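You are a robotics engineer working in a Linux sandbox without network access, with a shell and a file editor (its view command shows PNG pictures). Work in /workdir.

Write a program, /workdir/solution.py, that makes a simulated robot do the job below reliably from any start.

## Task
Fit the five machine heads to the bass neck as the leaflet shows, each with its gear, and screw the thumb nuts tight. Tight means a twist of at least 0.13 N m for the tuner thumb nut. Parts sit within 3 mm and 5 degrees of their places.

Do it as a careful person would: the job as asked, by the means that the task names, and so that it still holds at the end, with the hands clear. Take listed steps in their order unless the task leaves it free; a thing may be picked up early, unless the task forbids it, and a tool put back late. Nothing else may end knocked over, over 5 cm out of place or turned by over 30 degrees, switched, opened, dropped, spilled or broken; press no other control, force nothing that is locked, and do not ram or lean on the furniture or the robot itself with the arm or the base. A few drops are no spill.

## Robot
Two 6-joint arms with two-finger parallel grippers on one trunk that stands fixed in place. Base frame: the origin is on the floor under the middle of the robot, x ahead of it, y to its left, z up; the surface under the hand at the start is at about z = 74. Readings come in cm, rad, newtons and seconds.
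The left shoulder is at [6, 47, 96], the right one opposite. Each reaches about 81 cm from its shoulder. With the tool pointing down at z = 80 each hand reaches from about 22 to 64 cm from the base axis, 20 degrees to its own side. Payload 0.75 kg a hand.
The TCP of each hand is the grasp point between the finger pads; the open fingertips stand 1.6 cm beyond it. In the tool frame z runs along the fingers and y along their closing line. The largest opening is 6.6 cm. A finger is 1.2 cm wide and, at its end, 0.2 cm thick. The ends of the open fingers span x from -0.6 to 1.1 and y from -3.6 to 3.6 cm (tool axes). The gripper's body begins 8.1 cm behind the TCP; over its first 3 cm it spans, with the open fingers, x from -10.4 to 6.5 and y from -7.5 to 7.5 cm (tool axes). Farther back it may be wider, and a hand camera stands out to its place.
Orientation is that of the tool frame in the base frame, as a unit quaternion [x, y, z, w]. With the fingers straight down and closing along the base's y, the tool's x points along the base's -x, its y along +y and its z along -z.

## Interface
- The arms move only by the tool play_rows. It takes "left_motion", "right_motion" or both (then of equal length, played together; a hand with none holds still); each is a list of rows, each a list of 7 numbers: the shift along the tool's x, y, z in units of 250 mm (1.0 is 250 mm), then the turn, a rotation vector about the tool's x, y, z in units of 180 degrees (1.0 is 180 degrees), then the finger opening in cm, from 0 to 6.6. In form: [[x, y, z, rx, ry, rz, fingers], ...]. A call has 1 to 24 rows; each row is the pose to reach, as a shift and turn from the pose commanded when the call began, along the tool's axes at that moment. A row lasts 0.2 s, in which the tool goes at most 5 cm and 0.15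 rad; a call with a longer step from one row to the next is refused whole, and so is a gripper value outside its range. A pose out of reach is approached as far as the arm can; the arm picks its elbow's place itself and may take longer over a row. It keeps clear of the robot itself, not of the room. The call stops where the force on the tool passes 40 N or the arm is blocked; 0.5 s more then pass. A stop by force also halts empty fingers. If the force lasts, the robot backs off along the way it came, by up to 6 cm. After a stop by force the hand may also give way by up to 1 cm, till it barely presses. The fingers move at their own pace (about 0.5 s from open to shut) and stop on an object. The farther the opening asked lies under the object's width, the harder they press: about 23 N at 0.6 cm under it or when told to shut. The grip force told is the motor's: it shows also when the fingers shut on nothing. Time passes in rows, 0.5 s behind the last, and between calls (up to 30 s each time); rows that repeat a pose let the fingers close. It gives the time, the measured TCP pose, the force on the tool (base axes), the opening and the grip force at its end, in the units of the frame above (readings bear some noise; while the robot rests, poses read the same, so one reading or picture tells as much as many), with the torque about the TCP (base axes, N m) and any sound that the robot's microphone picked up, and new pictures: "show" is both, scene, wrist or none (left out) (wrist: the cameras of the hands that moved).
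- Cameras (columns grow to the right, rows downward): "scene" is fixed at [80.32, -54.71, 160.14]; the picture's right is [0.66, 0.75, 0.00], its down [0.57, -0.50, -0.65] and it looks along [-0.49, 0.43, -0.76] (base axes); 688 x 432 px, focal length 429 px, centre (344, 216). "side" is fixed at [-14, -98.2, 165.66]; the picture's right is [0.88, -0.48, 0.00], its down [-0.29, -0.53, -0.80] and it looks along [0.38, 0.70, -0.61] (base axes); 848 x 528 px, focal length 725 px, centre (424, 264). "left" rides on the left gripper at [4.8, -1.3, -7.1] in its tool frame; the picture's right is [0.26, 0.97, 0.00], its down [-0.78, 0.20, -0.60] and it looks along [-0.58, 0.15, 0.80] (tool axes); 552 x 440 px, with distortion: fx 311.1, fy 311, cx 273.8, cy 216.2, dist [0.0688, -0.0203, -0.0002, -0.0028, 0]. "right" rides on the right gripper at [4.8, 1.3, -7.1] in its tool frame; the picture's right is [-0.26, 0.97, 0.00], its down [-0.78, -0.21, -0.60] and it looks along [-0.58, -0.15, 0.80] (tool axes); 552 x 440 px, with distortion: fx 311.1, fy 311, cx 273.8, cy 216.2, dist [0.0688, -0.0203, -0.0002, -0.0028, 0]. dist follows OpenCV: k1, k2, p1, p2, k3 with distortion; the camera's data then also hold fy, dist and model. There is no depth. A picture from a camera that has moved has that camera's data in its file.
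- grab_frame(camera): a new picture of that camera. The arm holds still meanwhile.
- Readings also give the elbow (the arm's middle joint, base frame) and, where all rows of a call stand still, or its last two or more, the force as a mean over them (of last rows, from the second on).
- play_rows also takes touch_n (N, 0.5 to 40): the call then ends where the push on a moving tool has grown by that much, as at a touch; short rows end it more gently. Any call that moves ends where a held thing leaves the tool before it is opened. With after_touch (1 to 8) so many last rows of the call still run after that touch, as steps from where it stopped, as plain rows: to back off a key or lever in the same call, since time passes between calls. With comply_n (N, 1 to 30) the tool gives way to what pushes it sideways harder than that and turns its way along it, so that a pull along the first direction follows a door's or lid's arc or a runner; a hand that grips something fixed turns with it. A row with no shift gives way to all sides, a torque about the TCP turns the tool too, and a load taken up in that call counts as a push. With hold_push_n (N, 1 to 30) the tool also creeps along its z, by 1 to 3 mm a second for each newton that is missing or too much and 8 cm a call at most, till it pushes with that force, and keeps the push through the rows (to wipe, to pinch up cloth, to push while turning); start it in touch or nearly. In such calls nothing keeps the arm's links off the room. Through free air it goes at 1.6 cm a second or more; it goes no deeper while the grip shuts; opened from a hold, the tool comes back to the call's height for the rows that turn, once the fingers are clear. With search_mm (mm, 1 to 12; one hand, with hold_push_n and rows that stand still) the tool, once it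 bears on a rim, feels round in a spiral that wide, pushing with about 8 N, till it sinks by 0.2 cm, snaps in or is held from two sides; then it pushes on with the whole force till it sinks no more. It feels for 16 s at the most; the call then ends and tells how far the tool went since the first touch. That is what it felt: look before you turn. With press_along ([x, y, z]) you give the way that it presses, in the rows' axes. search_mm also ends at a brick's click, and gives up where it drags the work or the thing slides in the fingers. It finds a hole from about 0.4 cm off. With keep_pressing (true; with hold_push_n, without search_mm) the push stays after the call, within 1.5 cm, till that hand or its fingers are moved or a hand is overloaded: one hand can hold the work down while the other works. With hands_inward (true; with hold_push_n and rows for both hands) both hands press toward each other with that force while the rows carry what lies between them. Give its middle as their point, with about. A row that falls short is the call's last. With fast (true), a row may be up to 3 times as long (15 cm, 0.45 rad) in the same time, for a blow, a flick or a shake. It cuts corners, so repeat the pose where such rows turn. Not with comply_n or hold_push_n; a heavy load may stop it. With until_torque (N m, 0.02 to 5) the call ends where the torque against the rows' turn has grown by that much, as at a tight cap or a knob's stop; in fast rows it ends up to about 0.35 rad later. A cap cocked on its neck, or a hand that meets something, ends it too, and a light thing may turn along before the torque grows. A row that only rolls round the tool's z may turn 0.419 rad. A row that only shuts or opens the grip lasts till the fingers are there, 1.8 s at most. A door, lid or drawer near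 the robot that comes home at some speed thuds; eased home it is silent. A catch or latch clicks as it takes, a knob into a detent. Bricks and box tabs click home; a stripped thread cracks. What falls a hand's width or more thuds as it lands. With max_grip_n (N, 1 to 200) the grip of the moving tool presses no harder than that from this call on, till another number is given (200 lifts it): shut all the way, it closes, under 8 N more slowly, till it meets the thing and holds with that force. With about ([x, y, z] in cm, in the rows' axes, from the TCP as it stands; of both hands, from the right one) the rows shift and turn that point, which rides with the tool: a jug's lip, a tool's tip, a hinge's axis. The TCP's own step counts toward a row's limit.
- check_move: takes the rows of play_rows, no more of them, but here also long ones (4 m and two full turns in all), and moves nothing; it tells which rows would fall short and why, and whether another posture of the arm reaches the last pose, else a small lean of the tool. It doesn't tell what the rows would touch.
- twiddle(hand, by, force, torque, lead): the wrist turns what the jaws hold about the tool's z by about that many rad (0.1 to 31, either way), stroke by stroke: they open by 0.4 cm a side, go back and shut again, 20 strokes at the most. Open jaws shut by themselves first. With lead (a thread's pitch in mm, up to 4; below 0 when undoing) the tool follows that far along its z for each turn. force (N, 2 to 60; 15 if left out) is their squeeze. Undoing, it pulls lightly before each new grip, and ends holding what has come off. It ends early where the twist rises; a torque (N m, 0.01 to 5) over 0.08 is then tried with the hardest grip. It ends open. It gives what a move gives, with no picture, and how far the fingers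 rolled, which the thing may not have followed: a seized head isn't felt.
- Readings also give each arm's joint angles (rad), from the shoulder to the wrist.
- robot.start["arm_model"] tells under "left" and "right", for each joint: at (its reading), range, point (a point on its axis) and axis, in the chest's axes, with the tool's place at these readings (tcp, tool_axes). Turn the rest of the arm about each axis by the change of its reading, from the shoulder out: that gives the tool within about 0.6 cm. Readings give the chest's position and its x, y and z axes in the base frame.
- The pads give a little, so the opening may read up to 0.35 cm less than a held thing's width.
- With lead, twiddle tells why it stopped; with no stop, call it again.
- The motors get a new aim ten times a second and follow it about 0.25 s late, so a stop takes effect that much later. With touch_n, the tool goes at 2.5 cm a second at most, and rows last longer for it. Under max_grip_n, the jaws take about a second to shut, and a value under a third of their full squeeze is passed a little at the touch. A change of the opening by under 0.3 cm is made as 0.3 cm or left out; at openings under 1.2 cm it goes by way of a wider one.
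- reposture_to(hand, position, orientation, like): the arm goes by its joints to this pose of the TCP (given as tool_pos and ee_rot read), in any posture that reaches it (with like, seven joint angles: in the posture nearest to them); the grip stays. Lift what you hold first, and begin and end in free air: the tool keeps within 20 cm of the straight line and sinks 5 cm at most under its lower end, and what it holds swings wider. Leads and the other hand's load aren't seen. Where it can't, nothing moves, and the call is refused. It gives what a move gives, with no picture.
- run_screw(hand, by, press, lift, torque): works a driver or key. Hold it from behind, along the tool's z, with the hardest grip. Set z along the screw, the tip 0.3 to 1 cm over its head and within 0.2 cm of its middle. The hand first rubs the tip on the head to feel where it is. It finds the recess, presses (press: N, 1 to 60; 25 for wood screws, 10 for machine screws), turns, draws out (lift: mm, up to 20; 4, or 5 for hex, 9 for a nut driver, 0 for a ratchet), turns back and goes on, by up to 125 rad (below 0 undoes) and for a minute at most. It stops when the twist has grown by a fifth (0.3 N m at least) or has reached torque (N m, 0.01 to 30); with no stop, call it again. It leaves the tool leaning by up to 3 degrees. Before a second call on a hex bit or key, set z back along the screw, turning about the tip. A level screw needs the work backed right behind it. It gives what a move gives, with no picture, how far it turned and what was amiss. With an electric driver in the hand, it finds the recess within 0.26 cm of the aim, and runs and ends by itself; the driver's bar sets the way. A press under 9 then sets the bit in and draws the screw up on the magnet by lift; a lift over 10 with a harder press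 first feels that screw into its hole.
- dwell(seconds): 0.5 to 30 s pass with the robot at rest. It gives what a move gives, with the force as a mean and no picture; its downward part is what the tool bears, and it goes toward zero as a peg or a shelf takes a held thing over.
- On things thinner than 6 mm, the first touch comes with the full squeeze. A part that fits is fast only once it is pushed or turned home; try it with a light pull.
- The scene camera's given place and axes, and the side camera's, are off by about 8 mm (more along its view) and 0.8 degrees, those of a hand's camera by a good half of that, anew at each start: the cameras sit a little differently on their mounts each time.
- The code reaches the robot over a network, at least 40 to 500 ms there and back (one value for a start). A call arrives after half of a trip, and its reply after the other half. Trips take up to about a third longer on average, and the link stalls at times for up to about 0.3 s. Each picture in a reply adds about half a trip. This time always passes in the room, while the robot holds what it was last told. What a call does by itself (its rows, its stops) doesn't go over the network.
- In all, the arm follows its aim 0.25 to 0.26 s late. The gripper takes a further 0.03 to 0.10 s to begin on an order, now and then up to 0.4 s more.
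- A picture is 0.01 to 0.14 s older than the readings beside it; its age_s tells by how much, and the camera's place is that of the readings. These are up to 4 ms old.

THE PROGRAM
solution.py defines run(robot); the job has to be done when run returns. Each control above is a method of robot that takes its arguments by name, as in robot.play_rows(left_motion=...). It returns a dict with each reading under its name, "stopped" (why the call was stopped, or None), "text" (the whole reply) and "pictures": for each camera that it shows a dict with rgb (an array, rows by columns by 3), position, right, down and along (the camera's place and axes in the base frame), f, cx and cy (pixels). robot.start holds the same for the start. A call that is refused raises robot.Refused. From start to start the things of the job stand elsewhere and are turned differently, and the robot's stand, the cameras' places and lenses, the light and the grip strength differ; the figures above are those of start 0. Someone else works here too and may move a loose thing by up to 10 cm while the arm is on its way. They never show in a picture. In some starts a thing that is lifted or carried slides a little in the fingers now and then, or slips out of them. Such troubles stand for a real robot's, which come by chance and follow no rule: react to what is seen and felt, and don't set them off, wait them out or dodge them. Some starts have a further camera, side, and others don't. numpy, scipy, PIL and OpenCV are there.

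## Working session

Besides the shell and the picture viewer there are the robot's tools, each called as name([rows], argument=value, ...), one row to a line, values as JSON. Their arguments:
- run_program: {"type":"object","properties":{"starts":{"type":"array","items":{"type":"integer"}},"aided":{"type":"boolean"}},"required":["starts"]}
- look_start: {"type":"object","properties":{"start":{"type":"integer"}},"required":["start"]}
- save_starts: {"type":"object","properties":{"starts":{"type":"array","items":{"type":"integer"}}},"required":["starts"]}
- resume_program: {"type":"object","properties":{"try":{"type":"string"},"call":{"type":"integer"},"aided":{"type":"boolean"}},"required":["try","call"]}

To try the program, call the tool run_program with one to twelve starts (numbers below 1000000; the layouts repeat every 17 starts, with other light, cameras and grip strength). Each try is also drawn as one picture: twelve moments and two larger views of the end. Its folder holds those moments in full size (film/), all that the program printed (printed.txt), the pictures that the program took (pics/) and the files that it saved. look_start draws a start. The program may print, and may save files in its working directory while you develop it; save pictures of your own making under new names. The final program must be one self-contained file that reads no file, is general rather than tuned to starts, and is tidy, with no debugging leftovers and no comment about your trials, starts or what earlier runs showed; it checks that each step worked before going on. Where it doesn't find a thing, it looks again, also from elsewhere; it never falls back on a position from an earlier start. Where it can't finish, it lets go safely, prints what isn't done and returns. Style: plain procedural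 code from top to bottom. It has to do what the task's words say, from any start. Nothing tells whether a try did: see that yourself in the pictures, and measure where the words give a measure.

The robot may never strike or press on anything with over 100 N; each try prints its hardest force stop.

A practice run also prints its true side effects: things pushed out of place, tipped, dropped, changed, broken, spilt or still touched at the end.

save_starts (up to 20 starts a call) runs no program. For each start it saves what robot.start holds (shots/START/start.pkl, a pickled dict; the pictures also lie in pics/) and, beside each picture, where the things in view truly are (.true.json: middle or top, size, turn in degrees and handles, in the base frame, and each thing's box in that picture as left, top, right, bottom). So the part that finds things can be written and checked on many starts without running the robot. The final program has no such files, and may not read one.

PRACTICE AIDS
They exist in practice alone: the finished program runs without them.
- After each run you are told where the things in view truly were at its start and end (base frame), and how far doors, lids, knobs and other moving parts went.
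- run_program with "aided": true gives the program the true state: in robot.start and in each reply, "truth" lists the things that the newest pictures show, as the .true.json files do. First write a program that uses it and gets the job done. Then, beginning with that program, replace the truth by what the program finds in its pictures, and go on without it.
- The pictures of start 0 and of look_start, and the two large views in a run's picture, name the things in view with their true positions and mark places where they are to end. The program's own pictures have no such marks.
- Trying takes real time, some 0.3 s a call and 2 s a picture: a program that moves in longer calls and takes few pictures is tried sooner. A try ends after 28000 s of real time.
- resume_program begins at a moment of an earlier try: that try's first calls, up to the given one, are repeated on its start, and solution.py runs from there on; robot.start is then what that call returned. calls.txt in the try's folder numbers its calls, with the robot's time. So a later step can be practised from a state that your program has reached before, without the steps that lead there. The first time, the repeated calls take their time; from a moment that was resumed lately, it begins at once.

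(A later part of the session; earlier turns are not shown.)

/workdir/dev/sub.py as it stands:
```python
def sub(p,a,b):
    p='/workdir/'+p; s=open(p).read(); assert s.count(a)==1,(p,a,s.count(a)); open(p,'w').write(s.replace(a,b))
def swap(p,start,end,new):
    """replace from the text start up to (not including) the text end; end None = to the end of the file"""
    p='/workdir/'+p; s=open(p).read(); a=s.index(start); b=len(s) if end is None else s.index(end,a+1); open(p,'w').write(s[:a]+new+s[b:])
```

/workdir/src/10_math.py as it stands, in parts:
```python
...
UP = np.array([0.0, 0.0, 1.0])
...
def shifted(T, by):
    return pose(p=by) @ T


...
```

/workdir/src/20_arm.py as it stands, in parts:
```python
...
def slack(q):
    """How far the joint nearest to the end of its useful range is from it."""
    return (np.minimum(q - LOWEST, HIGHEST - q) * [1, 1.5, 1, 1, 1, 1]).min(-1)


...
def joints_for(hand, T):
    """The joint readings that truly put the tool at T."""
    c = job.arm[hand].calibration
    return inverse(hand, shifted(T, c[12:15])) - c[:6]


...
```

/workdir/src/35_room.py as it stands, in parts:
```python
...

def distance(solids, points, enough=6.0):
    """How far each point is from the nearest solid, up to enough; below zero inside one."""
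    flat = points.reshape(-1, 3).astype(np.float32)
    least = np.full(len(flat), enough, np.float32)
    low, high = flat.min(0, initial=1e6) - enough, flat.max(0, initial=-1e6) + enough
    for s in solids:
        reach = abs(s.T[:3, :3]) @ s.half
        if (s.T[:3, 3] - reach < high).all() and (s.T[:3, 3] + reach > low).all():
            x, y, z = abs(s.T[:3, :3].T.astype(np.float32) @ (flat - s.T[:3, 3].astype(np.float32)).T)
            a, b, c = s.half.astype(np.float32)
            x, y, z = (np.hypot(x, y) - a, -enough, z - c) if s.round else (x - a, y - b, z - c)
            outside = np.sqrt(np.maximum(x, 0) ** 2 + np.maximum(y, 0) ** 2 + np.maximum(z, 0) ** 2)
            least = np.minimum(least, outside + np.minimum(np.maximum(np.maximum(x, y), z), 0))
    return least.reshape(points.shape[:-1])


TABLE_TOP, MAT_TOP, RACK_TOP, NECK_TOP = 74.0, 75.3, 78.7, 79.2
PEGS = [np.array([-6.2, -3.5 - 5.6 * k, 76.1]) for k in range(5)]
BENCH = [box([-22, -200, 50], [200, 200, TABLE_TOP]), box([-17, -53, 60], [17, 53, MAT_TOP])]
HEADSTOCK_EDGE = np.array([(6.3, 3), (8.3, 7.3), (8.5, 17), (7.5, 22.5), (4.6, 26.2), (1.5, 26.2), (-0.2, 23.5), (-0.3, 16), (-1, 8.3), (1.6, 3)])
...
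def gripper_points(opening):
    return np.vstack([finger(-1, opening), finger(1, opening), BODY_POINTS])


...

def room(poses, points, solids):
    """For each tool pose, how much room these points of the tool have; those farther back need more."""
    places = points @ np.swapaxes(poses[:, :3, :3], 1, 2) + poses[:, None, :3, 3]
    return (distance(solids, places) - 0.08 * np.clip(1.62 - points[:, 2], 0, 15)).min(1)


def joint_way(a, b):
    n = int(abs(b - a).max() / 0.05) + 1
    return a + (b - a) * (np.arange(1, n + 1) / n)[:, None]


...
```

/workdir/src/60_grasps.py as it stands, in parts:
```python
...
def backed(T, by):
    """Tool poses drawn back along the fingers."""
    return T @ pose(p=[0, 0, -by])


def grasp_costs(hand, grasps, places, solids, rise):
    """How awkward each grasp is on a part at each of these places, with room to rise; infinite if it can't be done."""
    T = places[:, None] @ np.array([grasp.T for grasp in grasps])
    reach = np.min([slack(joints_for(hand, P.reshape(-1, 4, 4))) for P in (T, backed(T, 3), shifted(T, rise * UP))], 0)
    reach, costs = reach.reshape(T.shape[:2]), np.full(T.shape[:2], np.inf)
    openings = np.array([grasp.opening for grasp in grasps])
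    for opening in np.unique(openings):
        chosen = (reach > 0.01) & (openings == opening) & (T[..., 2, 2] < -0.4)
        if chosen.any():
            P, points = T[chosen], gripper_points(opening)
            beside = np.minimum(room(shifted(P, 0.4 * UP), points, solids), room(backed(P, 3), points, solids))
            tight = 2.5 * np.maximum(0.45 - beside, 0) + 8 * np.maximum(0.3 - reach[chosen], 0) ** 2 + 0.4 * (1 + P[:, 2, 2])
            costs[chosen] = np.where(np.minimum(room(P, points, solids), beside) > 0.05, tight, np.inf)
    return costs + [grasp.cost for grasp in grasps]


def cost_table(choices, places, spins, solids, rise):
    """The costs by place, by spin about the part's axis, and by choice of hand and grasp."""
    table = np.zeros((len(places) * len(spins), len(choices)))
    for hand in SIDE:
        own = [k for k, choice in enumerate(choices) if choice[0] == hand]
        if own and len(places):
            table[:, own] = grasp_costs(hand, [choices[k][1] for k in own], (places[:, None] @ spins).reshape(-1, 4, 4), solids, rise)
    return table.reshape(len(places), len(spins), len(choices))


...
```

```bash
sub('src/80_job.py','part.seat, part.worked, part.tight = seat, [], False','part.seat, part.worked = seat, []')
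sub('src/80_job.py','''            nut.tight = check_seat(nut, seat, tighten(nut, seat), 0.28)
        except Trouble as trouble:
            recover(trouble)
        if nut.tight:
            return take_as_fitted(nut, seat)
''','''            if check_seat(nut, seat, tighten(nut, seat), 0.28):
                return take_as_fitted(nut, seat)
        except Trouble as trouble:
            recover(trouble)
''')
sub('dev/tools.py','''def keep(view, tag='', **kw):
    LOG.append(dict(tag=tag, view=view,''','''def keep(view, tag='', **kw):
    small = SimpleNamespace(**{**vars(view), 'maps': {}, 'rgb': cv2.imencode('.jpg', view.rgb, [1, 95, cv2.IMWRITE_JPEG_SAMPLING_FACTOR, cv2.IMWRITE_JPEG_SAMPLING_FACTOR_444])[1]})
    LOG.append(dict(tag=tag, view=small, parts=[(p.shape.look, p.T, p.seat) for p in job.parts],''')
swap('dev/tools.py','    log = [dict(e, view=','def checkpoint',"    _pk.dump(dict(log=LOG, arm=arms), open('log.pkl', 'wb'))\n")
sub('dev/tools.py',"    if not hasattr(job, 'failed'): job.failed, job.random = [], np.random.default_rng(0)","    if not hasattr(job, 'neck'): job.neck, job.tight = np.zeros(3), set()")
sub('dev/tools.py',"    _print(*a, **k, file=_out); _out.flush()","    _print(*a, **k, file=_out); _out.flush()\n    if a and str(a[0]).startswith(('Giving', 'Not done', 'All five', 'While')): _print(*a)")
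E
python3 /tmp/ed.py
cat > exp/full.py <<'E'
_run = run
@guarded
def run(robot):
    _run(Counted(robot))
    print('END', job.robot.n, job.reply['clock'], 'cpu', _time.process_time())
E
cat > dev/feas.py <<'E'
import time; t0=time.time()
exec(open('/workdir/dev/lib.py').read())
print('import',time.time()-t0, len(HEAD.grasps), len(NUT.grasps))
load_cp('030_start0/cp_over.pkl'); job.parts=[]; job.failed=[]; job.random=np.random.default_rng(0); job.neck=np.zeros(3)
P=lambda shape,T,seat=None: SimpleNamespace(shape=shape,T=T,seat=seat)
def say(m): return '%s %s l%.0f c%.1f%s'%(m.hand[0],m.grasp.name,np.degrees(np.arcsin(m.grasp.T[2,0])),m.cost,'' if m.last else ' >(%.0f,%.0f%s)'%(*m.end[:2,3],' side' if abs(m.end[2,2])<.1 else ''))
def chain(part,goal):
    out=[]
    for _ in range(4):
        try: m=plan(part,goal)
        except Trouble as e: out.append('FAIL'); break
        out.append(say(m)); part.T=m.end
        if m.last or goal is None: break
    return ' | '.join(out)
for st in map(int,sys.argv[1:]):
    tr,B=truth(st)
    for a in job.arm.values(): a.calibration=np.r_[np.zeros(12),*B,np.zeros(4)]
    print(st,B); t0=time.time()
    job.parts=[]
    for c,t,y in tr['black']:
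        R=rot_z(np.radians(y))@rot_y(-np.radians(t)); job.parts.append(P(NUT,pose(R,c+0.05*UP-R@NUT.middle)))
    heads=[s for seat in SEATS for s in placed(seat,HEAD.solids)]
    for nut in loose(NUT):
        if distance(heads,middle_of(nut),9)<9:
            now,later=(pick_costs(nut,all_choices(NUT),FURNITURE+more)[0].min() for more in ([],heads))
            if later>max(now+0.3,1.2): print('  early',middle_of(nut).round(1),now,later,chain(nut,None))
    for k in range(5): job.parts+=[P(HEAD,SEATS[k],k),P(GEAR,pose(p=SEATS[k][:3,3]+0.17*UP),k)]
    for k in range(5):
        p=min(loose(NUT),key=lambda p:norm(middle_of(p)-HEADSTOCK)); c=middle_of(p)
        s=chain(p,seat_pose(NUT,k,1.36)); p.T=seat_pose(NUT,k,0.87); p.seat=k
        ch=all_choices(NUT); costs,_,half=strokes(ch,seat_pose(NUT,k,1.25),obstacles(p)); j=costs.argmin()
        print('  N',k,c[:2].round(0),s,'|| %s l%.0f half %.2f c%.1f'%(ch[j][0][0],np.degrees(np.arcsin(ch[j][1].T[2,0])),half[j],costs[j]))
    print('  %.0f s'%(time.time()-t0))
E
export OMP_NUM_THREADS=1 OPENBLAS_NUM_THREADS=1; (python3 dev/feas.py 0 1 2 3 4 5 6 7 8 > /tmp/f1.txt 2>&1 &) ; python3 dev/feas.py 9 10 11 12 13 14 15 16 > /tmp/f2.txt 2>&1; sleep 15; cat /tmp/f1.txt /tmp/f2.txt
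```

```text
import 5.417491674423218 665 105
0 (43.1, -17.5)
  N 0 [-7.  8.] r rim l-28 c0.2 || r l-28 half 0.79 c0.1
  N 1 [-14.   9.] r rim l-10 c0.0 || r l-10 half 0.79 c0.0
  N 2 [11. -4.] r rim l10 c0.0 || r l0 half 0.79 c0.0
  N 3 [ -0. -18.] r rim l-28 c0.5 || r l-10 half 0.79 c0.0
  N 4 [  0. -31.] r rim l-35 c1.7 || l l-10 half 0.79 c0.0
  65 s
1 (43.1, -12.5)
  N 0 [14.  5.] r rim l28 c1.0 >(-14,22) | l rim l-10 c0.0 || l l-10 half 0.79 c0.0
  N 1 [-5.  1.] r rim l-20 c0.2 || r l-20 half 0.79 c0.1
  N 2 [11. -0.] r rim l10 c0.5 || r l-10 half 0.79 c0.0
  N 3 [-15.  -7.] r rim l-20 c0.2 || l l-10 half 0.79 c0.0
  N 4 [-12. -33.] r rim l-35 c0.8 || l l0 half 0.79 c0.0
  54 s
2 (48.1, -17.5)
  N 0 [-6.  4.] r rim l-41 c0.7 || r l-41 half 0.79 c0.4
  N 1 [-1.  0.] r rim l-28 c0.6 || r l-20 half 0.79 c0.1
  N 2 [12. -6.] r rim l20 c0.5 || r l-10 half 0.79 c0.0
  N 3 [-18.  -9.] r rim l-20 c0.2 || r l-20 half 0.79 c0.1
  N 4 [ -0. -29.] r rim l-41 c0.9 || l l-20 half 0.79 c0.1
  38 s
3 (48.1, -22.5)
  N 0 [-6.  5.] r rim l-28 c0.2 || r l-28 half 0.79 c0.1
  N 1 [-0. -6.] r rim l-10 c0.0 || r l-10 half 0.79 c0.0
  N 2 [12. -7.] r rim l10 c0.0 || r l0 half 0.79 c0.0
  N 3 [-19. -16.] r rim l-10 c0.4 || r l-10 half 0.79 c0.0
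  N 4 [-12. -23.] r rim l-20 c0.2 || r l-28 half 0.79 c0.1
  39 s
4 (48.1, -7.5)
  N 0 [-7.  2.] l rim l-20 c0.1 || l l-20 half 0.79 c0.1
  N 1 [-14.   8.] l rim l-28 c0.3 || l l-28 half 0.79 c0.1
  N 2 [-0. -7.] r rim l-35 c0.4 || l l-20 half 0.79 c0.1
  N 3 [-12. -20.] r rim l-41 c1.2 || l l-10 half 0.79 c0.0
  N 4 [ -6. -30.] r rim l0 c0.6 >(-14,10) | l rim l0 c0.0 || l l0 half 0.79 c0.0
  67 s
5 (38.1, -12.5)
  N 0 [9. 0.] r top l0 c2.6 >(-14,16) | l rim l0 c0.0 || l l0 half 0.79 c0.0
  N 1 [-11.   7.] r rim l-10 c0.0 || r l-10 half 0.79 c0.0
  N 2 [-12.  -2.] r rim l0 c0.0 || r l0 half 0.79 c0.0
  N 3 [ -1. -10.] r rim l-10 c0.0 || l l0 half 0.79 c0.0
  N 4 [-10. -28.] r rim l-28 c0.4 || l l0 half 0.79 c0.0
  84 s
6 (48.1, -17.5)
  N 0 [-7.  6.] r rim l-41 c0.7 || r l-41 half 0.79 c0.4
  N 1 [ 8. -3.] r top l-10 c3.7 >(-14,10) | r rim l-20 c0.2 || r l-20 half 0.79 c0.1
  N 2 [ 9. -7.] r rim l0 c0.3 || r l-10 half 0.79 c0.0
  N 3 [-18. -21.] r rim l-20 c0.7 || r l-20 half 0.79 c0.1
  N 4 [-12. -31.] r rim l-41 c0.6 || l l-20 half 0.79 c0.1
  32 s
7 (53.1, -12.5)
  early [-1.9  6.7 75.8] 0.060451955841983214 2.1834237517703627 r rim l10 c29.1 >(-14,10)
  N 0 [-4.  3.] r rim l-20 c1.5 >(-10,16) | l rim l-35 c0.8 || l l-35 half 0.52 c0.6
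  N 1 [-14.  10.] r rim l-41 c1.2 || r l-46 half 0.52 c0.9
  N 2 [-1. -7.] r rim l-35 c0.4 || r l-35 half 0.79 c0.3
  N 3 [  0. -17.] r rim l-46 c1.3 || l l-35 half 0.79 c0.3
  N 4 [ -5. -34.] r rim l0 c0.7 >(-10,10) | l rim l-20 c0.1 || l l-20 half 0.79 c0.1
  43 s
8 (48.1, -17.5)
  early [-3.  10.4 75.8] 0.015215421388718049 1.5989877916841782 r rim l-10 c29.0 >(-10,-8)
  N 0 [11. -0.] r rim l10 c1.3 >(-14,-2) | r rim l-41 c0.7 || r l-41 half 0.79 c0.4
  N 1 [-10.   4.] r rim l-20 c0.2 || r l-20 half 0.79 c0.1
  N 2 [-15.  11.] r rim l-10 c0.0 || r l-10 half 0.79 c0.0
  N 3 [-10.  -8.] r rim l-20 c0.1 || r l-20 half 0.79 c0.1
  N 4 [ -5. -31.] r rim l-41 c0.6 || l l-20 half 0.79 c0.1
  45 s
import 5.713827133178711 665 105
9 (48.1, -12.5)
  N 0 [12.  7.] r top l19 c3.9 >(-10,16) | l rim l-28 c0.2 || l l-28 half 0.79 c0.1
  N 1 [-7. 10.] r rim l-41 c0.6 || r l-41 half 0.79 c0.3
  N 2 [-5.  2.] r rim l-20 c0.1 || r l-20 half 0.79 c0.1
  N 3 [  8. -15.] r rim l-10 c1.4 >(-14,10) | l rim l-20 c0.1 || l l-20 half 0.79 c0.1
  N 4 [-10. -32.] r rim l0 c0.6 >(-10,10) | l rim l-10 c0.0 || l l-10 half 0.79 c0.0
  91 s
10 (48.1, -7.5)
  N 0 [11.  1.] r top l-28 c2.5 >(-10,4) | l rim l-10 c0.1 || l l-20 half 0.79 c0.1
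  N 1 [-18.  10.] l ends l0 c2.3 >(-10,21 side) | l rim l41 c1.3 || l l-28 half 0.79 c0.1
  N 2 [-18.   3.] l rim l-20 c0.1 || l l-20 half 0.79 c0.1
  N 3 [-16. -13.] r rim l-41 c1.2 || l l-10 half 0.79 c0.0
  N 4 [-16. -33.] r rim l0 c0.6 >(-10,4) | l rim l-10 c0.0 || l l0 half 0.79 c0.0
  76 s
11 (48.1, -17.5)
  N 0 [-7.  6.] r rim l-41 c0.7 || r l-41 half 0.79 c0.4
  N 1 [10. -1.] r rim l10 c0.8 >(-14,16) | r rim l-20 c0.2 || r l-20 half 0.79 c0.1
  N 2 [ -2. -12.] r rim l-10 c0.0 || r l-10 half 0.79 c0.0
  N 3 [-16.  -7.] r rim l-20 c0.1 || r l-20 half 0.79 c0.1
  N 4 [ -2. -25.] r rim l-41 c0.6 || l l-20 half 0.79 c0.1
  54 s
12 (58.1, -17.5)
  N 0 [10.  6.] FAIL || l l-62 half 0.26 cinf
  N 1 [-2. -6.] r rim l-46 c1.3 || r l-46 half 0.44 c1.0
  N 2 [-16. -13.] r rim l-35 c0.6 || r l-41 half 0.79 c0.3
  N 3 [-16. -18.] r rim l-41 c1.1 || r l-41 half 0.52 c0.9
  N 4 [-13. -31.] r rim l0 c1.6 >(-14,10) | l rim l-41 c1.0 || l l-41 half 0.52 c0.7
  32 s
13 (43.1, -2.5)
  N 0 [11.  2.] r top l-28 c2.4 >(-14,16) | l rim l0 c0.0 || l l0 half 0.79 c0.0
  N 1 [-12.   5.] l rim l0 c0.0 || l l0 half 0.79 c0.0
  N 2 [13. -5.] r rim l20 c0.7 >(-14,4) | l rim l0 c0.0 || l l0 half 0.79 c0.0
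  N 3 [-16. -17.] l rim l-35 c0.7 || l l0 half 0.79 c0.0
  N 4 [-15. -26.] r rim l0 c0.6 >(-14,4) | l rim l0 c0.0 || l l0 half 0.79 c0.0
  101 s
14 (48.1, -12.5)
  N 0 [11.  5.] r top l19 c3.8 >(-14,10) | l rim l-28 c0.2 || l l-28 half 0.79 c0.1
  N 1 [-2. -4.] r rim l-41 c0.6 || r l-41 half 0.79 c0.3
  N 2 [-14.   1.] r rim l-20 c0.1 || r l-20 half 0.79 c0.1
  N 3 [-18.  -2.] r rim l-28 c0.7 || l l-20 half 0.79 c0.1
  N 4 [-16. -27.] r rim l0 c0.6 >(-14,10) | l rim l-10 c0.0 || l l-10 half 0.79 c0.0
  49 s
15 (48.1, -17.5)
  N 0 [-5.  7.] r rim l-41 c0.7 || r l-41 half 0.79 c0.4
  N 1 [-10.   5.] r rim l-20 c0.2 || r l-20 half 0.79 c0.1
  N 2 [-12. -22.] r rim l-10 c0.0 || r l-10 half 0.79 c0.0
  N 3 [-18. -20.] r side l-70 c2.3 >(-10,-2 side) | r rim l41 c1.2 || r l-20 half 0.79 c0.1
  N 4 [ -1. -31.] r rim l-41 c0.7 || l l-20 half 0.79 c0.1
  31 s
16 (43.1, -7.5)
  N 0 [-2.  2.] l rim l-10 c0.5 || l l0 half 0.79 c0.0
  N 1 [-8.  8.] l rim l-10 c0.1 || l l-10 half 0.79 c0.1
  N 2 [-17.  -6.] r rim l-20 c0.1 || l l-10 half 0.79 c0.0
  N 3 [-15. -10.] r rim l-41 c0.7 || l l0 half 0.79 c0.0
  N 4 [-10. -24.] r rim l0 c0.6 >(-10,4) | l rim l0 c0.0 || l l0 half 0.79 c0.0
  51 s
```

```bash
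cd /workdir && cat > /tmp/ed.py <<'E'
exec(open('/workdir/dev/sub.py').read())
swap('src/35_room.py','def distance(','TABLE_TOP','''def distance(solids, points, enough=6.0):
    """How far each point is from the nearest solid, up to enough; below zero inside one."""
    flat = np.ascontiguousarray(points.reshape(-1, 3).T, np.float32)
    least = np.full(flat.shape[1], enough, np.float32)
    lowest, highest = flat.min(1, initial=1e6), flat.max(1, initial=-1e6)
    for s in solids:
        R, middle, half = (v.astype(np.float32) for v in (s.T[:3, :3], s.T[:3, 3], s.half))
        reach = abs(R) @ half + np.float32(enough)
        low, high = middle - reach, middle + reach
        if (low < highest).all() and (high > lowest).all():
            near = np.flatnonzero(((flat > low[:, None]) & (flat < high[:, None])).all(0))
            x, y, z = abs(R.T @ (flat[:, near] - middle[:, None]))
            x, y, z = (np.hypot(x, y) - half[0], -enough, z - half[2]) if s.round else (x - half[0], y - half[1], z - half[2])
            outside = np.sqrt(np.maximum(x, 0) ** 2 + np.maximum(y, 0) ** 2 + np.maximum(z, 0) ** 2)
            least[near] = np.minimum(least[near], outside + np.minimum(np.maximum(np.maximum(x, y), z), 0))
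    return least.reshape(points.shape[:-1])


''')
swap('src/35_room.py','def room(','def joint_way','''def room(poses, points, solids, enough=3.0):
    """For each tool pose, how much room these points of the tool have, up to enough; those farther back need more."""
    places = points @ np.swapaxes(poses[:, :3, :3], 1, 2) + poses[:, None, :3, 3]
    return (distance(solids, places, enough + 1.2) - 0.08 * np.clip(1.62 - points[:, 2], 0, 15)).min(1, initial=enough)


''')
swap('src/60_grasps.py','def grasp_costs(','def cost_table','''def grasp_costs(hand, grasps, places, solids, rise):
    """How awkward each grasp is on a part at each of these places, with room to rise; infinite if it can't be done."""
    T = (places[:, None] @ np.array([grasp.T for grasp in grasps])).reshape(-1, 4, 4)
    openings, costs = np.tile([grasp.opening for grasp in grasps], len(places)), np.full(len(T), np.inf)
    for opening in np.unique(openings):
        k, points = np.flatnonzero((openings == opening) & (T[:, 2, 2] < -0.4)), gripper_points(opening)
        if len(k):
            reach = np.min([slack(joints_for(hand, P)) for P in (T[k], backed(T[k], 3), shifted(T[k], rise * UP))], 0)
            k, reach = k[reach > 0.01], reach[reach > 0.01]
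            free = room(T[k], points, solids, 0.1) > 0.05
            k, reach = k[free], reach[free]
            beside = np.minimum(room(shifted(T[k], 0.4 * UP), points, solids, 0.45), room(backed(T[k], 3), points, solids, 0.45))
            tight = 2.5 * (0.45 - beside) + 8 * np.maximum(0.3 - reach, 0) ** 2 + 0.4 * (1 + T[k, 2, 2])
            costs[k] = np.where(beside > 0.05, tight, np.inf)
    return costs.reshape(len(places), -1) + [grasp.cost for grasp in grasps]


''')
E
python3 /tmp/ed.py; export OMP_NUM_THREADS=1 OPENBLAS_NUM_THREADS=1; python3 -m cProfile -s tottime dev/feas.py 13 | head -30
```

```text
import 4.010186672210693 665 105
13 (43.1, -2.5)
  N 0 [11.  2.] r top l-28 c2.4 >(-14,-2) | l rim l0 c0.0 || l l0 half 0.79 c0.0
  N 1 [-12.   5.] l rim l0 c0.0 || l l0 half 0.79 c0.0
  N 2 [13. -5.] r rim l20 c0.7 >(-10,4) | l rim l0 c0.0 || l l0 half 0.79 c0.0
  N 3 [-16. -17.] l rim l-35 c0.7 || l l0 half 0.79 c0.0
  N 4 [-15. -26.] r rim l0 c0.6 >(-14,-2) | l rim l0 c0.0 || l l0 half 0.79 c0.0
  5 s
         1877578 function calls (1861440 primitive calls) in 9.313 seconds

   Ordered by: internal time

   ncalls  tottime  percall  cumtime  percall filename:lineno(function)
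     1574    4.490    0.003    5.848    0.004 35_room.py:28(distance)
     8252    1.146    0.000    1.698    0.000 35_room.py:90(finger)
      222    0.517    0.002    4.837    0.022 35_room.py:130(room)
    84555    0.458    0.000    0.458    0.000 {method 'reduce' of 'numpy.ufunc' objects}
    23306    0.397    0.000    0.397    0.000 {method 'nonzero' of 'numpy.ndarray' objects}
    11412    0.388    0.000    0.388    0.000 {built-in method numpy.array}
      222    0.239    0.001    0.265    0.001 20_arm.py:38(inverse)
     1574    0.161    0.000    0.161    0.000 {built-in method numpy.ascontiguousarray}
    95867    0.063    0.000    0.063    0.000 {method 'astype' of 'numpy.ndarray' objects}
    67/64    0.054    0.001    0.059    0.001 {built-in method _imp.create_dynamic}
     8725    0.053    0.000    0.063    0.000 shape_base.py:380(stack)
    53964    0.050    0.000    0.050    0.000 {built-in method builtins.abs}
     1396    0.048    0.000    0.048    0.000 10_math.py:74(apply)
    23306    0.046    0.000    0.540    0.000 numeric.py:680(flatnonzero)
    78647    0.045    0.000    0.437    0.000 {method 'all' of 'numpy.ndarray' objects}
   122352    0.041    0.000    0.103    0.000 35_room.py:34(<genexpr>)
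     6020    0.040    0.000    0.040    0.000 {Rodrigues}
```

resume_program(try="030_start5", call=599)

```text
start 5: the program ran to its end; ended at 2258 s after 351 calls; force stops 0; side effects: none; picture: runs/041_start5/film.png
truly, at the start (base frame, cm): machine head middle [50.9, 43.9, 75.1], turned -163.0 degrees; tuner gear middle [31.9, -16.0, 76.4], turned -90.0 degrees; machine head middle [36.8, 23.4, 76.5], turned -111.0 degrees; tuner gear middle [31.9, -21.6, 76.4], turned -90.0 degrees; machine head middle [48.3, 23.0, 77.8], turned 135.0 degrees; tuner gear middle [31.9, -27.2, 76.4], turned -90.0 degrees; machine head middle [33.2, 47.3, 75.2], turned 74.0 degrees; tuner gear middle [31.9, -32.8, 76.4], turned -90.0 degrees; machine head middle [22.3, 6.4, 75.8], turned -121.0 degrees; tuner gear middle [31.9, -38.4, 76.4], turned -90.0 degrees; tuner thumb nut middle [27.0, -5.8, 75.8], turned 24.0 degrees; tuner thumb nut middle [36.9, -22.9, 75.8], turned -174.0 degrees; tuner thumb nut middle [47.4, -12.4, 75.8], turned -123.0 degrees; tuner thumb nut middle [26.4, -14.4, 75.8], turned 69.0 degrees; tuner thumb nut middle [28.0, -40.3, 75.8], turned -95.0 degrees; neck work board middle [38.1, -12.5, 76.3], turned -90.0 degrees
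truly, at the end (base frame, cm): machine head middle [37.3, 1.7, 78.4], turned -90.0 degrees; tuner gear middle [44.3, 4.8, 79.7], turned -155.0 degrees; machine head middle [46.9, 0.0, 78.4], turned 90.0 degrees; tuner gear middle [44.2, -1.0, 79.7], turned -16.0 degrees; machine head middle [47.0, 5.7, 78.4], turned 87.0 degrees; tuner gear middle [40.0, -3.1, 79.7], turned -22.0 degrees; machine head middle [37.3, 7.5, 78.4], turned -91.0 degrees; tuner gear middle [40.0, 2.8, 79.7], turned 158.0 degrees; machine head middle [37.3, -4.1, 78.4], turned -90.0 degrees; tuner gear middle [40.0, 8.5, 79.7], turned 103.0 degrees; tuner thumb nut middle [37.0, -23.0, 75.8], turned -174.0 degrees; tuner thumb nut middle [44.2, 4.7, 80.6], turned -125.0 degrees; tuner thumb nut middle [26.5, -14.5, 75.8], turned 69.0 degrees; tuner thumb nut middle [28.0, -40.4, 75.8], turned -95.0 degrees; neck work board middle [38.2, -12.6, 76.3], turned -90.0 degrees; bass neck middle [41.8, -26.0, 77.9], turned -90.0 degrees
```

```bash
cd /workdir; grep -v " lower " runs/041_start5/out.txt | cut -c1-190 | head -150; tail -3 /tmp/mem.log
```

```text
PLAN 605 t1234 thumb nut 0 right top 0.0 [ 9.3  0.1 75.3] tilt 0.0 [-13.5  16.   75.3] 2.3 q 0.91
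   last look q 0.89 [ 0.01  0.01 -0.  ] 0.0
   last look q 0.88 [ 0.02  0.02 -0.  ] 0.0
614 t1257 r at part at [ 8.88  0.07 77.5 ] F [-6.2 -4.8  2.1] M [ 0.13 -0.06  0.11] w 2.40 g 0 miss [-0.09 -0.04 -0.02] [-0.1 -0.1 -0.3] 
615 t1258 r shut at [ 8.88  0.1  77.5 ] F [-6.2 -5.1  2.5] M [ 0.03 -0.14  0.04] w 1.64 g 29 miss [-0.09 -0.01 -0.02] [-0.1 -0.1 -0.3] 
   hold n 30 share 0.90 like 0.81 w 1.64 [ 0.12  0.02 -0.09] [ 0.1 -2.9  0. ]
   hold n 31 share 1.00 like 0.87 w 1.64 [ 0.06 -0.   -0.01] [-0.  -0.4  0. ]
PLAN 632 t1300 thumb nut 0 left rim 0.0 [-13.5  16.1  75.3] tilt 0.0 [ 6.2 17.3 80.6] 0.0 q 0.92
   last look q 0.87 [-0.02  0.01 -0.  ] 0.0
   last look q 0.87 [-0.01 -0.03 -0.  ] 0.0
640 t1315 l at part at [-13.17  16.06  77.01] F [-3.1  6.5  2.2] M [-0.1   0.01 -0.06] w 2.84 g 0 miss [-0.06  0.01 -0.1 ] [ 0.2  0.3 -0.3] 
641 t1316 l shut at [-13.14  16.05  77.01] F [ 1.9 -2.4  4.8] M [ 0.15  0.23 -0.06] w 1.64 g 29 miss [-0.03 -0.   -0.11] [ 0.2  0.1 -0.3] 
   hold n 31 share 1.00 like 0.92 w 1.64 [-0.02  0.01 -0.04] [ 0.   0.4 -0. ]
   hold n 31 share 0.80 like 0.89 w 1.64 [ 0.02 -0.01 -0.1 ] [-0.  -1.8 -0. ]
   hold n 32 share 0.87 like 0.89 w 1.64 [-0.    0.01 -0.08] [ 0.  -1.1  0. ]
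   stud q 0.67 [0.04 0.02 0.06]
IN thumb nut after 0 [-0.05 -0.04 -0.04]
662 t1350 l first turn, half 0.79 rim 0.12 at [ 5.78 17.29 82.23] F [  9.6 -11.8  -2.4] M [ 0.   -0.02  0.14] w 1.60 g 29 
   stroke 664 twist 0.222 Mz 0.170 w 1.60 g 29 F [ 12.7 -15.9  -3.5] free [-0.08  0.09 -0.04] at [ 0.03  0.05 -0.06] lag 4 
   stroke 666 twist 0.218 Mz 0.150 w 1.60 g 29 F [ 13.5 -18.1  -4.2] free [-0.06  0.06 -0.19] at [-0.03  0.05 -0.2 ] lag 6 
   stroke 668 twist 0.210 Mz 0.170 w 1.60 g 30 F [ 10.4 -13.   -1.5] free [-0.07  0.1   0.06] at [0.08 0.   0.04] lag 5 
SEAT thumb nut 0 [ 0.01 -0.01  0.39] [ 0.1 -0.  -0.3] q 0.81
TIGHTEN 674 0 left lean 0.0 half 0.79 cost 0.00
   stud q 0.67 [ 0.07 -0.05  0.07]
   idle 0.153
   stroke 684 twist 0.225 Mz 0.160 w 1.60 g 29 F [ 12.2 -15.5  -1.5] free [-0.16  0.09 -0.01] at [-0.06  0.03 -0.01] lag 7 
   stroke 686 twist 0.163 Mz 0.120 w 1.60 g 29 F [  8.8 -11.4  -2.7] free [ 0.01  0.11 -0.1 ] at [ 0.01  0.01 -0.05] lag 7 
   stroke 688 twist 0.250 Mz 0.170 w 1.60 g 29 F [ 12.8 -16.4  -2.6] free [-0.03 -0.02 -0.04] at [-0.1   0.01 -0.02] lag 3 
   stroke 690 twist 0.179 Mz 0.130 w 1.60 g 29 F [ 6.2 -9.  -2.5] free [-0.1  -0.09 -0.05] at [-0.16  0.01 -0.07] lag 0 
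   stroke 692 twist 0.199 Mz 0.130 w 1.60 g 29 F [ 12.9 -17.2  -3.6] free [-0.06  0.05 -0.05] at [-0.04  0.04 -0.07] lag -1 
   stroke 694 twist 0.267 Mz 0.190 w 1.60 g 29 F [ 11.5 -15.8  -1.3] free [-0.04 -0.07  0.07] at [-0.12  0.03  0.04] lag 4 
   stroke 696 twist 0.203 Mz 0.160 w 1.60 g 29 F [  9.8 -13.5  -3.7] free [-0.02  0.11  0.01] at [ 0.07 -0.01 -0.03] lag 1 
   stroke 698 twist 0.097 Mz 0.110 w 1.60 g 29 F [-3.4  3.  -3.9] free [ 0.05  0.01 -0.  ] at [-0.06  0.03  0.04] lag 6 
   stroke 700 twist 0.208 Mz 0.140 w 1.60 g 29 F [  9.7 -14.5  -1.8] free [-0.06 -0.03 -0.03] at [-0.08  0.01 -0.08] lag 0 
   stroke 702 twist 0.226 Mz 0.140 w 1.60 g 28 F [ 12.2 -16.9  -2.2] free [ 0.09 -0.12  0.  ] at [-0.12  0.01 -0.02] lag -2 
   stroke 704 twist 0.206 Mz 0.140 w 1.60 g 29 F [ 12.1 -15.4  -2.3] free [ 0.03  0.01 -0.01] at [-0.02 -0.02 -0.03] lag -2 
   stroke 706 twist 0.193 Mz 0.130 w 1.60 g 29 F [ 11.8 -16.4  -2.5] free [-0.09  0.04 -0.03] at [ 0.01  0.   -0.06] lag 7 
   stroke 708 twist 0.195 Mz 0.140 w 1.60 g 30 F [ 13.1 -16.7  -3. ] free [-0.05 -0.02  0.04] at [0.04 0.03 0.  ] lag 2 
   stroke 710 twist 0.241 Mz 0.190 w 1.60 g 29 F [ 10.5 -13.3  -0.9] free [0.01 0.08 0.06] at [ 0.02 -0.01  0.08] lag 6 
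   stroke 712 twist 0.205 Mz 0.150 w 1.60 g 29 F [ 12.6 -16.2  -4.1] free [ 0.12  0.09 -0.07] at [ 0.06 -0.01 -0.11] lag 4 
   stroke 714 twist 0.241 Mz 0.170 w 1.60 g 29 F [ 10.4 -14.2  -3.6] free [ 0.1  -0.1  -0.04] at [-0.11  0.01 -0.06] lag 4 
   stroke 716 twist 0.278 Mz 0.180 w 1.60 g 29 F [ 13.3 -16.5  -3.2] free [ 0.11 -0.17  0.05] at [-0.2   0.    0.02] lag -0 
   stroke 718 twist 0.225 Mz 0.160 w 1.60 g 29 F [ 13.6 -17.4  -2.7] free [-0.18  0.07 -0.02] at [ 0.    0.03 -0.04] lag 1 
   stroke 720 twist 0.242 Mz 0.170 w 1.60 g 29 F [ 11.7 -15.3  -2.6] free [ 0.08 -0.06  0.02] at [-0.07 -0.01 -0.01] lag -1 
   stroke 722 twist 0.198 Mz 0.140 w 1.60 g 29 F [ 12.6 -16.2  -3.6] free [ 0.01  0.07 -0.07] at [ 0.    0.04 -0.11] lag 2 
   stroke 724 twist 0.394 Mz 0.340 w 1.64 g 29 F [  7.2 -10.7  -2.6] free [-0.06  0.02  0.  ] at [-0.11  0.   -0.02] lag 13 
  ! 726 play_rows left joints allow a turn about the tool's z of: [0.698, -5.236] | stopped in row 14 (left hand): the held thing left the tool; the commanded pose is now the measured one
Trying again: the left hand was stopped: stopped in row 14 (left hand): the held thing left the tool; the commanded pose is now the measured one
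SEAT thumb nut 0 [0.03 0.01 0.35] [-0.6 -0.8 -0. ] q 0.86
TIGHTEN 732 0 left lean -20.0 half 0.79 cost 0.06
   stud q 0.49 [ 0.17 -0.03  0.01]
   idle 0.075
   stroke 743 twist 0.338 Mz 0.330 w 1.60 g 29 F [ 10.8 -13.9  -8.2] free [ 0.03  0.02 -0.19] at [ 0.16 -0.28 -0.09] lag 9 
   stroke 745 twist 0.343 Mz 0.330 w 1.60 g 29 F [ 10.7 -13.8  -6.3] free [ 0.   -0.12 -0.05] at [ 0.1  -0.25 -0.02] lag 11 
   stroke 747 twist 0.325 Mz 0.320 w 1.60 g 29 F [  8.9 -13.7  -6.2] free [-0.17  0.02  0.08] at [ 0.16 -0.26  0.08] lag 13 
   stroke 749 twist 0.381 Mz 0.370 w 1.60 g 30 F [  9.9 -13.6  -5.6] free [ 0.13  0.06 -0.09] at [ 0.09 -0.23 -0.03] lag 11 
   stroke 751 twist 0.339 Mz 0.330 w 1.60 g 29 F [  7.4 -12.   -6.9] free [ 0.05  0.06 -0.14] at [ 0.09 -0.24 -0.05] lag 13 
   stroke 753 twist 0.384 Mz 0.370 w 1.60 g 29 F [  9.3 -13.9  -5.9] free [-0.05 -0.22  0.08] at [ 0.03 -0.17  0.1 ] lag 12 
   stroke 755 twist 0.362 Mz 0.350 w 1.60 g 29 F [  7.6 -11.2  -6.7] free [-0.06  0.06  0.03] at [ 0.04 -0.19  0.07] lag 12 
   stroke 757 twist 0.317 Mz 0.310 w 1.58 g 29 F [  8.4 -12.3  -4.5] free [-0.04  0.06  0.08] at [ 0.14 -0.26  0.08] lag 6 
   stroke 759 twist 0.276 Mz 0.270 w 1.58 g 29 F [  8.  -11.7  -5.5] free [-0.02  0.01  0.12] at [ 0.17 -0.3   0.1 ] lag 10 
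   stroke 761 twist 0.250 Mz 0.250 w 1.58 g 29 F [ 2.4 -4.9 -5.2] free [-0.05 -0.02 -0.04] at [ 0.18 -0.3  -0.  ] lag 5 
   stroke 763 twist 0.289 Mz 0.280 w 1.58 g 29 F [  9.2 -12.   -5.3] free [ 0.    0.03 -0.05] at [ 0.18 -0.31 -0.02] lag 9 
  ! 765 play_rows left joints allow a turn about the tool's z of: [2.967, -2.967] | stopped in row 16 (left hand): the held thing left the tool; the commanded pose is now the measured one
Trying again: the left hand was stopped: stopped in row 16 (left hand): the held thing left the tool; the commanded pose is now the measured one
SEAT thumb nut 0 [-0.21  0.14 -0.01] [ 0.  -0.  -0.2] q 0.88
TIGHTEN 772 0 right lean -28.0 half 0.79 cost 0.13
   stud q 0.39 [-0.07  0.17  0.01]
   idle 0.162
   stroke 784 twist 0.277 Mz 0.300 w 1.56 g 29 F [ -5.  -12.    0.6] free [-0.04  0.02  0.06] at [0.5  0.15 0.19] lag -2 
   stroke 786 twist 0.225 Mz 0.160 w 1.60 g 29 F [ -9.4 -16.6   1.8] free [ 0.05 -0.   -0.08] at [-0.1   0.13  0.  ] lag 4 
   stroke 788 twist 0.287 Mz 0.310 w 1.56 g 29 F [ -4.7 -13.1   0. ] free [-0.    0.01  0.01] at [0.47 0.14 0.18] lag 1 
   stroke 790 twist 0.329 Mz 0.350 w 1.56 g 29 F [ -3.1 -11.7  -0.3] free [ 0.03 -0.01  0.03] at [0.47 0.16 0.16] lag 0 
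   stroke 792 twist 0.252 Mz 0.260 w 1.50 g 29 F [ 1.2 -2.6  0. ] free [-0.04  0.08  0.06] at [0.53 0.18 0.17] lag -2 
   stroke 794 twist 0.196 Mz 0.130 w 1.62 g 29 F [ -8.2 -17.1   1.4] free [ 0.03 -0.07  0.03] at [-0.11  0.11 -0.05] lag -4 
   stroke 796 twist 0.143 Mz 0.120 w 1.60 g 29 F [-2.4 -4.9  1. ] free [-0.02  0.03 -0.15] at [-0.21  0.1  -0.08] lag -1 
   stroke 798 twist 0.270 Mz 0.300 w 1.56 g 29 F [ -4.2 -13.1   0.2] free [-0.   -0.06  0.02] at [0.53 0.17 0.1 ] lag 6 
   stroke 800 twist 0.290 Mz 0.330 w 1.50 g 29 F [ -5.2 -14.3   1. ] free [ 0.03 -0.07  0.03] at [0.6  0.19 0.13] lag -5 
   stroke 802 twist 0.268 Mz 0.300 w 1.56 g 29 F [ -5.4 -13.5   0.6] free [ 0.12 -0.04  0.04] at [0.55 0.16 0.13] lag -3 
   stroke 804 twist 0.304 Mz 0.330 w 1.56 g 29 F [ -4.5 -11.6   0.5] free [-0.09  0.    0.08] at [0.53 0.16 0.13] lag 1 
   stroke 806 twist 0.194 Mz 0.150 w 1.64 g 29 F [ -7.8 -16.4   2.5] free [-0.11  0.07 -0.09] at [ 0.02  0.12 -0.07] lag 1 
   stroke 808 twist 0.271 Mz 0.290 w 1.56 g 29 F [ -4.7 -12.8  -0.2] free [ 0.12 -0.    0.01] at [0.45 0.12 0.15] lag -0 
   stroke 810 twist 0.207 Mz 0.160 w 1.64 g 29 F [ -8.6 -15.6   2.7] free [-0.01 -0.02 -0.08] at [-0.02  0.12 -0.05] lag -3 
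   stroke 812 twist 0.311 Mz 0.340 w 1.56 g 28 F [ -4.4 -14.   -0.6] free [ 0.07 -0.03 -0.01] at [0.49 0.13 0.07] lag 5 
   stroke 814 twist 0.221 Mz 0.250 w 1.56 g 29 F [ -5.9 -14.2  -0.1] free [-0.09  0.01 -0.08] at [0.5  0.13 0.02] lag -3 
   stroke 816 twist 0.253 Mz 0.280 w 1.56 g 29 F [ -5.3 -13.7   1.8] free [ 0.03 -0.    0.02] at [0.5  0.14 0.11] lag -1 
  ! 818 play_rows right joints allow a turn about the tool's z of: [2.094, -3.84] | stopped in row 13 (right hand): the held thing left the tool; the commanded pose is now the measured one
Trying again: the right hand was stopped: stopped in row 13 (right hand): the held thing left the tool; the commanded pose is now the measured one
SEAT thumb nut 0 [-0.28 -0.    0.4 ] [-1.1  0.1  0. ] q 0.90
TIGHTEN 826 0 left lean 20.0 half 0.52 cost 0.46
   stud q 0.65 [-0.16 -0.02  0.04]
   idle 0.163
   stroke 836 twist 0.290 Mz 0.240 w 1.68 g 29 F [  9.1 -13.1  -5.7] free [-0.01 -0.   -0.01] at [ 0.18 -0.06 -0.  ] lag 12 
   stroke 838 twist 0.298 Mz 0.260 w 1.68 g 29 F [ 6.9 -9.9 -6. ] free [-0.11  0.07 -0.05] at [ 0.2  -0.1  -0.03] lag 11 
   stroke 840 twist 0.307 Mz 0.260 w 1.68 g 29 F [  8.5 -12.8  -5.5] free [ 0.03  0.04 -0.02] at [ 0.23 -0.1   0.03] lag 9 
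   stroke 842 twist 0.297 Mz 0.260 w 1.68 g 29 F [  8.4 -12.5  -4.9] free [ 0.08  0.02 -0.03] at [ 0.33 -0.15 -0.01] lag 11 
   stroke 844 twist 0.278 Mz 0.220 w 1.68 g 29 F [  7.3 -12.   -4.2] free [-0.   -0.23  0.01] at [ 0.1  -0.06  0.08] lag 11 
   stroke 846 twist 0.303 Mz 0.250 w 1.68 g 29 F [  8.4 -13.2  -5.9] free [-0.11  0.08 -0.04] at [ 0.17 -0.07  0.04] lag 9 
   stroke 848 twist 0.344 Mz 0.280 w 1.66 g 29 F [  8.2 -12.8  -6. ] free [ 0.07 -0.14  0.05] at [ 0.05 -0.03  0.06] lag 8 
   stroke 850 twist 0.343 Mz 0.290 w 1.66 g 29 F [  7.6 -11.8  -4.4] free [-0.02  0.    0.04] at [ 0.12 -0.06  0.08] lag 13 
   stroke 852 twist 0.325 Mz 0.270 w 1.66 g 29 F [  8.4 -12.6  -5. ] free [ 0.05  0.06 -0.  ] at [ 0.12 -0.05  0.06] lag 10 
   stroke 854 twist 0.334 Mz 0.280 w 1.66 g 30 F [  8.7 -12.8  -5.3] free [-0.05  0.07  0.06] at [ 0.16 -0.1   0.08] lag 11 
   stroke 856 twist 0.342 Mz 0.290 w 1.68 g 29 F [  9.  -12.4  -6. ] free [-0.02  0.04 -0.12] at [ 0.15 -0.08 -0.07] lag 14 
   stroke 858 twist 0.298 Mz 0.250 w 1.66 g 29 F [  8.2 -12.2  -4.6] free [-0.06 -0.08  0.05] at [ 0.18 -0.08  0.06] lag 14 
   stroke 860 twist 0.362 Mz 0.330 w 1.68 g 29 F [  8.1 -11.8  -5.1] free [-0.05  0.01  0.06] at [ 0.37 -0.16  0.04] lag 10 
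   stroke 862 twist 0.345 Mz 0.290 w 1.66 g 29 F [  8.  -12.7  -4.7] free [0.05 0.01 0.07] at [ 0.17 -0.1   0.08] lag 13 
   stroke 864 twist 0.324 Mz 0.280 w 1.68 g 29 F [  8.3 -11.3  -4.4] free [ 0.04 -0.08  0.01] at [ 0.19 -0.08  0.02] lag 12 
   stroke 866 twist 0.325 Mz 0.280 w 1.68 g 29 F [  6.6 -10.5  -6.8] free [ 0.03  0.11 -0.18] at [ 0.15 -0.06 -0.12] lag 13 
   stroke 868 twist 0.330 Mz 0.280 w 1.66 g 29 F [  8.3 -12.1  -4.9] free [ 0.07 -0.01  0.06] at [ 0.15 -0.07  0.04] lag 11 
   stroke 870 twist 0.347 Mz 0.290 w 1.66 g 29 F [  8.3 -12.4  -5.4] free [ 0.04 -0.05 -0.01] at [ 0.1  -0.05  0.04] lag 11 
   stroke 872 twist 0.354 Mz 0.300 w 1.66 g 29 F [  8.2 -12.8  -5.8] free [-0.04  0.03 -0.02] at [ 0.14 -0.04  0.02] lag 11 
   stroke 874 twist 0.347 Mz 0.300 w 1.66 g 28 F [  7.8 -12.9  -4.6] free [-0.12 -0.09  0.08] at [ 0.26 -0.12  0.07] lag 11 
   stroke 876 twist 0.273 Mz 0.230 w 1.66 g 29 F [ 5.9 -9.9 -5.4] free [ 0.02  0.06 -0.  ] at [ 0.15 -0.06  0.05] lag 6 
   stroke 878 twist 0.382 Mz 0.320 w 1.66 g 29 F [  8.2 -13.3  -5.7] free [0.03 0.02 0.01] at [ 0.15 -0.1   0.02] lag 11 
   stroke 880 twist 0.290 Mz 0.240 w 1.68 g 29 F [  9.1 -12.2  -7. ] free [ 0.04  0.02 -0.07] at [ 0.13 -0.06 -0.04] lag 10 
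   stroke 882 twist 0.370 Mz 0.320 w 1.66 g 29 F [  7.1 -12.   -4.4] free [-0.04 -0.01  0.06] at [ 0.21 -0.12  0.09] lag 12 
   stroke 884 twist 0.389 Mz 0.340 w 1.66 g 29 F [  8.9 -12.2  -5.7] free [-0.02  0.04  0.02] at [ 0.18 -0.11  0.06] lag 10 
   stroke 886 twist 0.328 Mz 0.280 w 1.66 g 29 F [  7.7 -11.9  -4.8] free [0.09 0.11 0.09] at [ 0.22 -0.13  0.07] lag 14 
   stroke 888 twist 0.373 Mz 0.330 w 1.68 g 29 F [  7.6 -12.   -4.5] free [-0.02  0.04 -0.06] at [ 0.27 -0.14 -0.06] lag 14 
   stroke 890 twist 0.411 Mz 0.360 w 1.66 g 28 F [  8.4 -12.2  -5.3] free [-0.05 -0.19 -0.05] at [ 0.17 -0.09 -0.04] lag 17 
   stroke 892 twist 0.380 Mz 0.330 w 1.66 g 28 F [  8.2 -13.   -6.2] free [ 0.05 -0.04  0.01] at [ 0.21 -0.09 -0.01] lag 11 
   stroke 894 twist 0.322 Mz 0.280 w 1.68 g 29 F [  8.3 -11.8  -5.2] free [-0.02 -0.01 -0.06] at [ 0.22 -0.1  -0.07] lag 9 
   stroke 896 twist 0.334 Mz 0.290 w 1.66 g 29 F [  9.5 -12.6  -5.2] free [-0.04 -0.02  0.12] at [ 0.23 -0.12  0.1 ] lag 10 
   stroke 898 twist 0.306 Mz 0.250 w 1.66 g 28 F [  8.4 -11.7  -5.2] free [ 0.14  0.1  -0.1 ] at [ 0.07 -0.06 -0.04] lag 13 
   stroke 900 twist 0.382 Mz 0.320 w 1.66 g 29 F [  9.5 -13.5  -6.7] free [-0.11 -0.09 -0.02] at [ 0.08 -0.05  0.03] lag 13 
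   stroke 902 twist 0.374 Mz 0.320 w 1.64 g 29 F [  8.9 -12.7  -5.8] free [-0.01  0.08  0.  ] at [ 0.15 -0.08  0.1 ] lag 17 
   stroke 904 twist 0.347 Mz 0.300 w 1.64 g 29 F [  8.5 -11.5  -5.4] free [-0.13 -0.05 -0.04] at [ 0.14 -0.06 -0.01] lag 13 
   stroke 906 twist 0.394 Mz 0.350 w 1.64 g 29 F [  8.3 -11.8  -5. ] free [0.06 0.07 0.07] at [ 0.24 -0.14  0.05] lag 15 
   stroke 908 twist 0.399 Mz 0.350 w 1.64 g 29 F [  8.4 -12.7  -6. ] free [-0.   -0.15  0.06] at [ 0.21 -0.1   0.07] lag 15 
   stroke 910 twist 0.401 Mz 0.360 w 1.64 g 29 F [ 5.9 -9.2 -5.2] free [-0.09  0.01  0.05] at [ 0.15 -0.08  0.06] lag 9 
   stroke 912 twist 0.387 Mz 0.340 w 1.64 g 29 F [  7.6 -11.3  -3.7] free [ 0.2  -0.03  0.07] at [ 0.19 -0.11  0.09] lag 13 
   stroke 914 twist 0.330 Mz 0.270 w 1.66 g 30 F [  9.3 -13.3  -6.8] free [-0.02  0.13 -0.13] at [ 0.1  -0.06 -0.11] lag 13 
   stroke 916 twist 0.480 Mz 0.430 w 1.66 g 29 F [ 10.5 -12.9  -6.2] free [-0.03 -0.07 -0.06] at [ 0.17 -0.09 -0.01] lag 16 
   stroke 918 twist 0.455 Mz 0.380 w 1.64 g 29 F [  7.6 -13.1  -5.6] free [ 0.05  0.02 -0.05] at [ 0.01 -0.03 -0.02] lag 14 
   stroke 920 twist 0.432 Mz 0.370 w 1.64 g 29 F [  9.1 -13.   -5.9] free [-0.08 -0.06 -0.  ] at [ 0.08 -0.05  0.05] lag 14 
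   stroke 922 twist 0.386 Mz 0.330 w 1.64 g 29 F [  7.3 -12.6  -5.5] free [-0.1   0.06  0.12] at [ 0.19 -0.12  0.1 ] lag 14 
   stroke 924 twist 0.397 Mz 0.330 w 1.64 g 29 F [  7.3 -12.1  -6.1] free [ 0.03 -0.08  0.07] at [ 0.03 -0.05  0.06] lag 16 
   stroke 926 twist 0.385 Mz 0.320 w 1.64 g 29 F [  6.6 -12.5  -4.9] free [ 0.02  0.03 -0.03] at [ 0.09 -0.07  0.03] lag 8 
   stroke 928 twist 0.410 Mz 0.340 w 1.64 g 29 F [  7.2 -12.6  -5.4] free [-0.02  0.04 -0.09] at [ 0.04 -0.06 -0.06] lag 14 
   stroke 930 twist 0.383 Mz 0.320 w 1.64 g 29 F [  8.4 -12.7  -5.8] free [0.05 0.03 0.  ] at [ 0.07 -0.07  0.04] lag 12 
   stroke 932 twist 0.519 Mz 0.450 w 1.64 g 28 F [  9.2 -13.6  -6.4] free [ 0.05 -0.01 -0.11] at [ 0.02 -0.02 -0.08] lag 13 
   stroke 934 twist 0.443 Mz 0.390 w 1.64 g 28 F [  7.  -10.5  -4.3] free [-0.06 -0.01  0.01] at [ 0.06 -0.04  0.06] lag 15 
   stroke 936 twist 0.432 Mz 0.360 w 1.64 g 29 F [  9.9 -13.7  -6.5] free [ 0.07 -0.07  0.01] at [-0.01 -0.02  0.05] lag 8 
   stroke 938 twist 0.443 Mz 0.370 w 1.64 g 29 F [  9.4 -13.9  -6.1] free [-0.02 -0.04 -0.02] at [-0.02  0.02  0.06] lag 10 
   stroke 940 twist 0.375 Mz 0.310 w 1.64 g 29 F [  6.6 -11.8  -5.7] free [-0.03 -0.11  0.06] at [ 0.03 -0.03  0.09] lag 9 
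   stroke 942 twist 0.439 Mz 0.370 w 1.64 g 29 F [  8.8 -12.9  -6.2] free [ 0.02  0.1  -0.05] at [-0.01 -0.    0.04] lag 15 
   stroke 944 twist 0.410 Mz 0.340 w 1.64 g 29 F [  7.1 -13.5  -5.4] free [0.08 0.1  0.03] at [ 0.06 -0.04  0.06] lag 10 
SEAT thumb nut 0 [-0.13 -0.08 -0.03] [-1.   0.8  0.4] q 0.85
END 950 2257.6
03:03:27 313 3671 2 0.05
03:03:37 312 3672 1 0.04
03:03:47 311 3673 1 0.03
```

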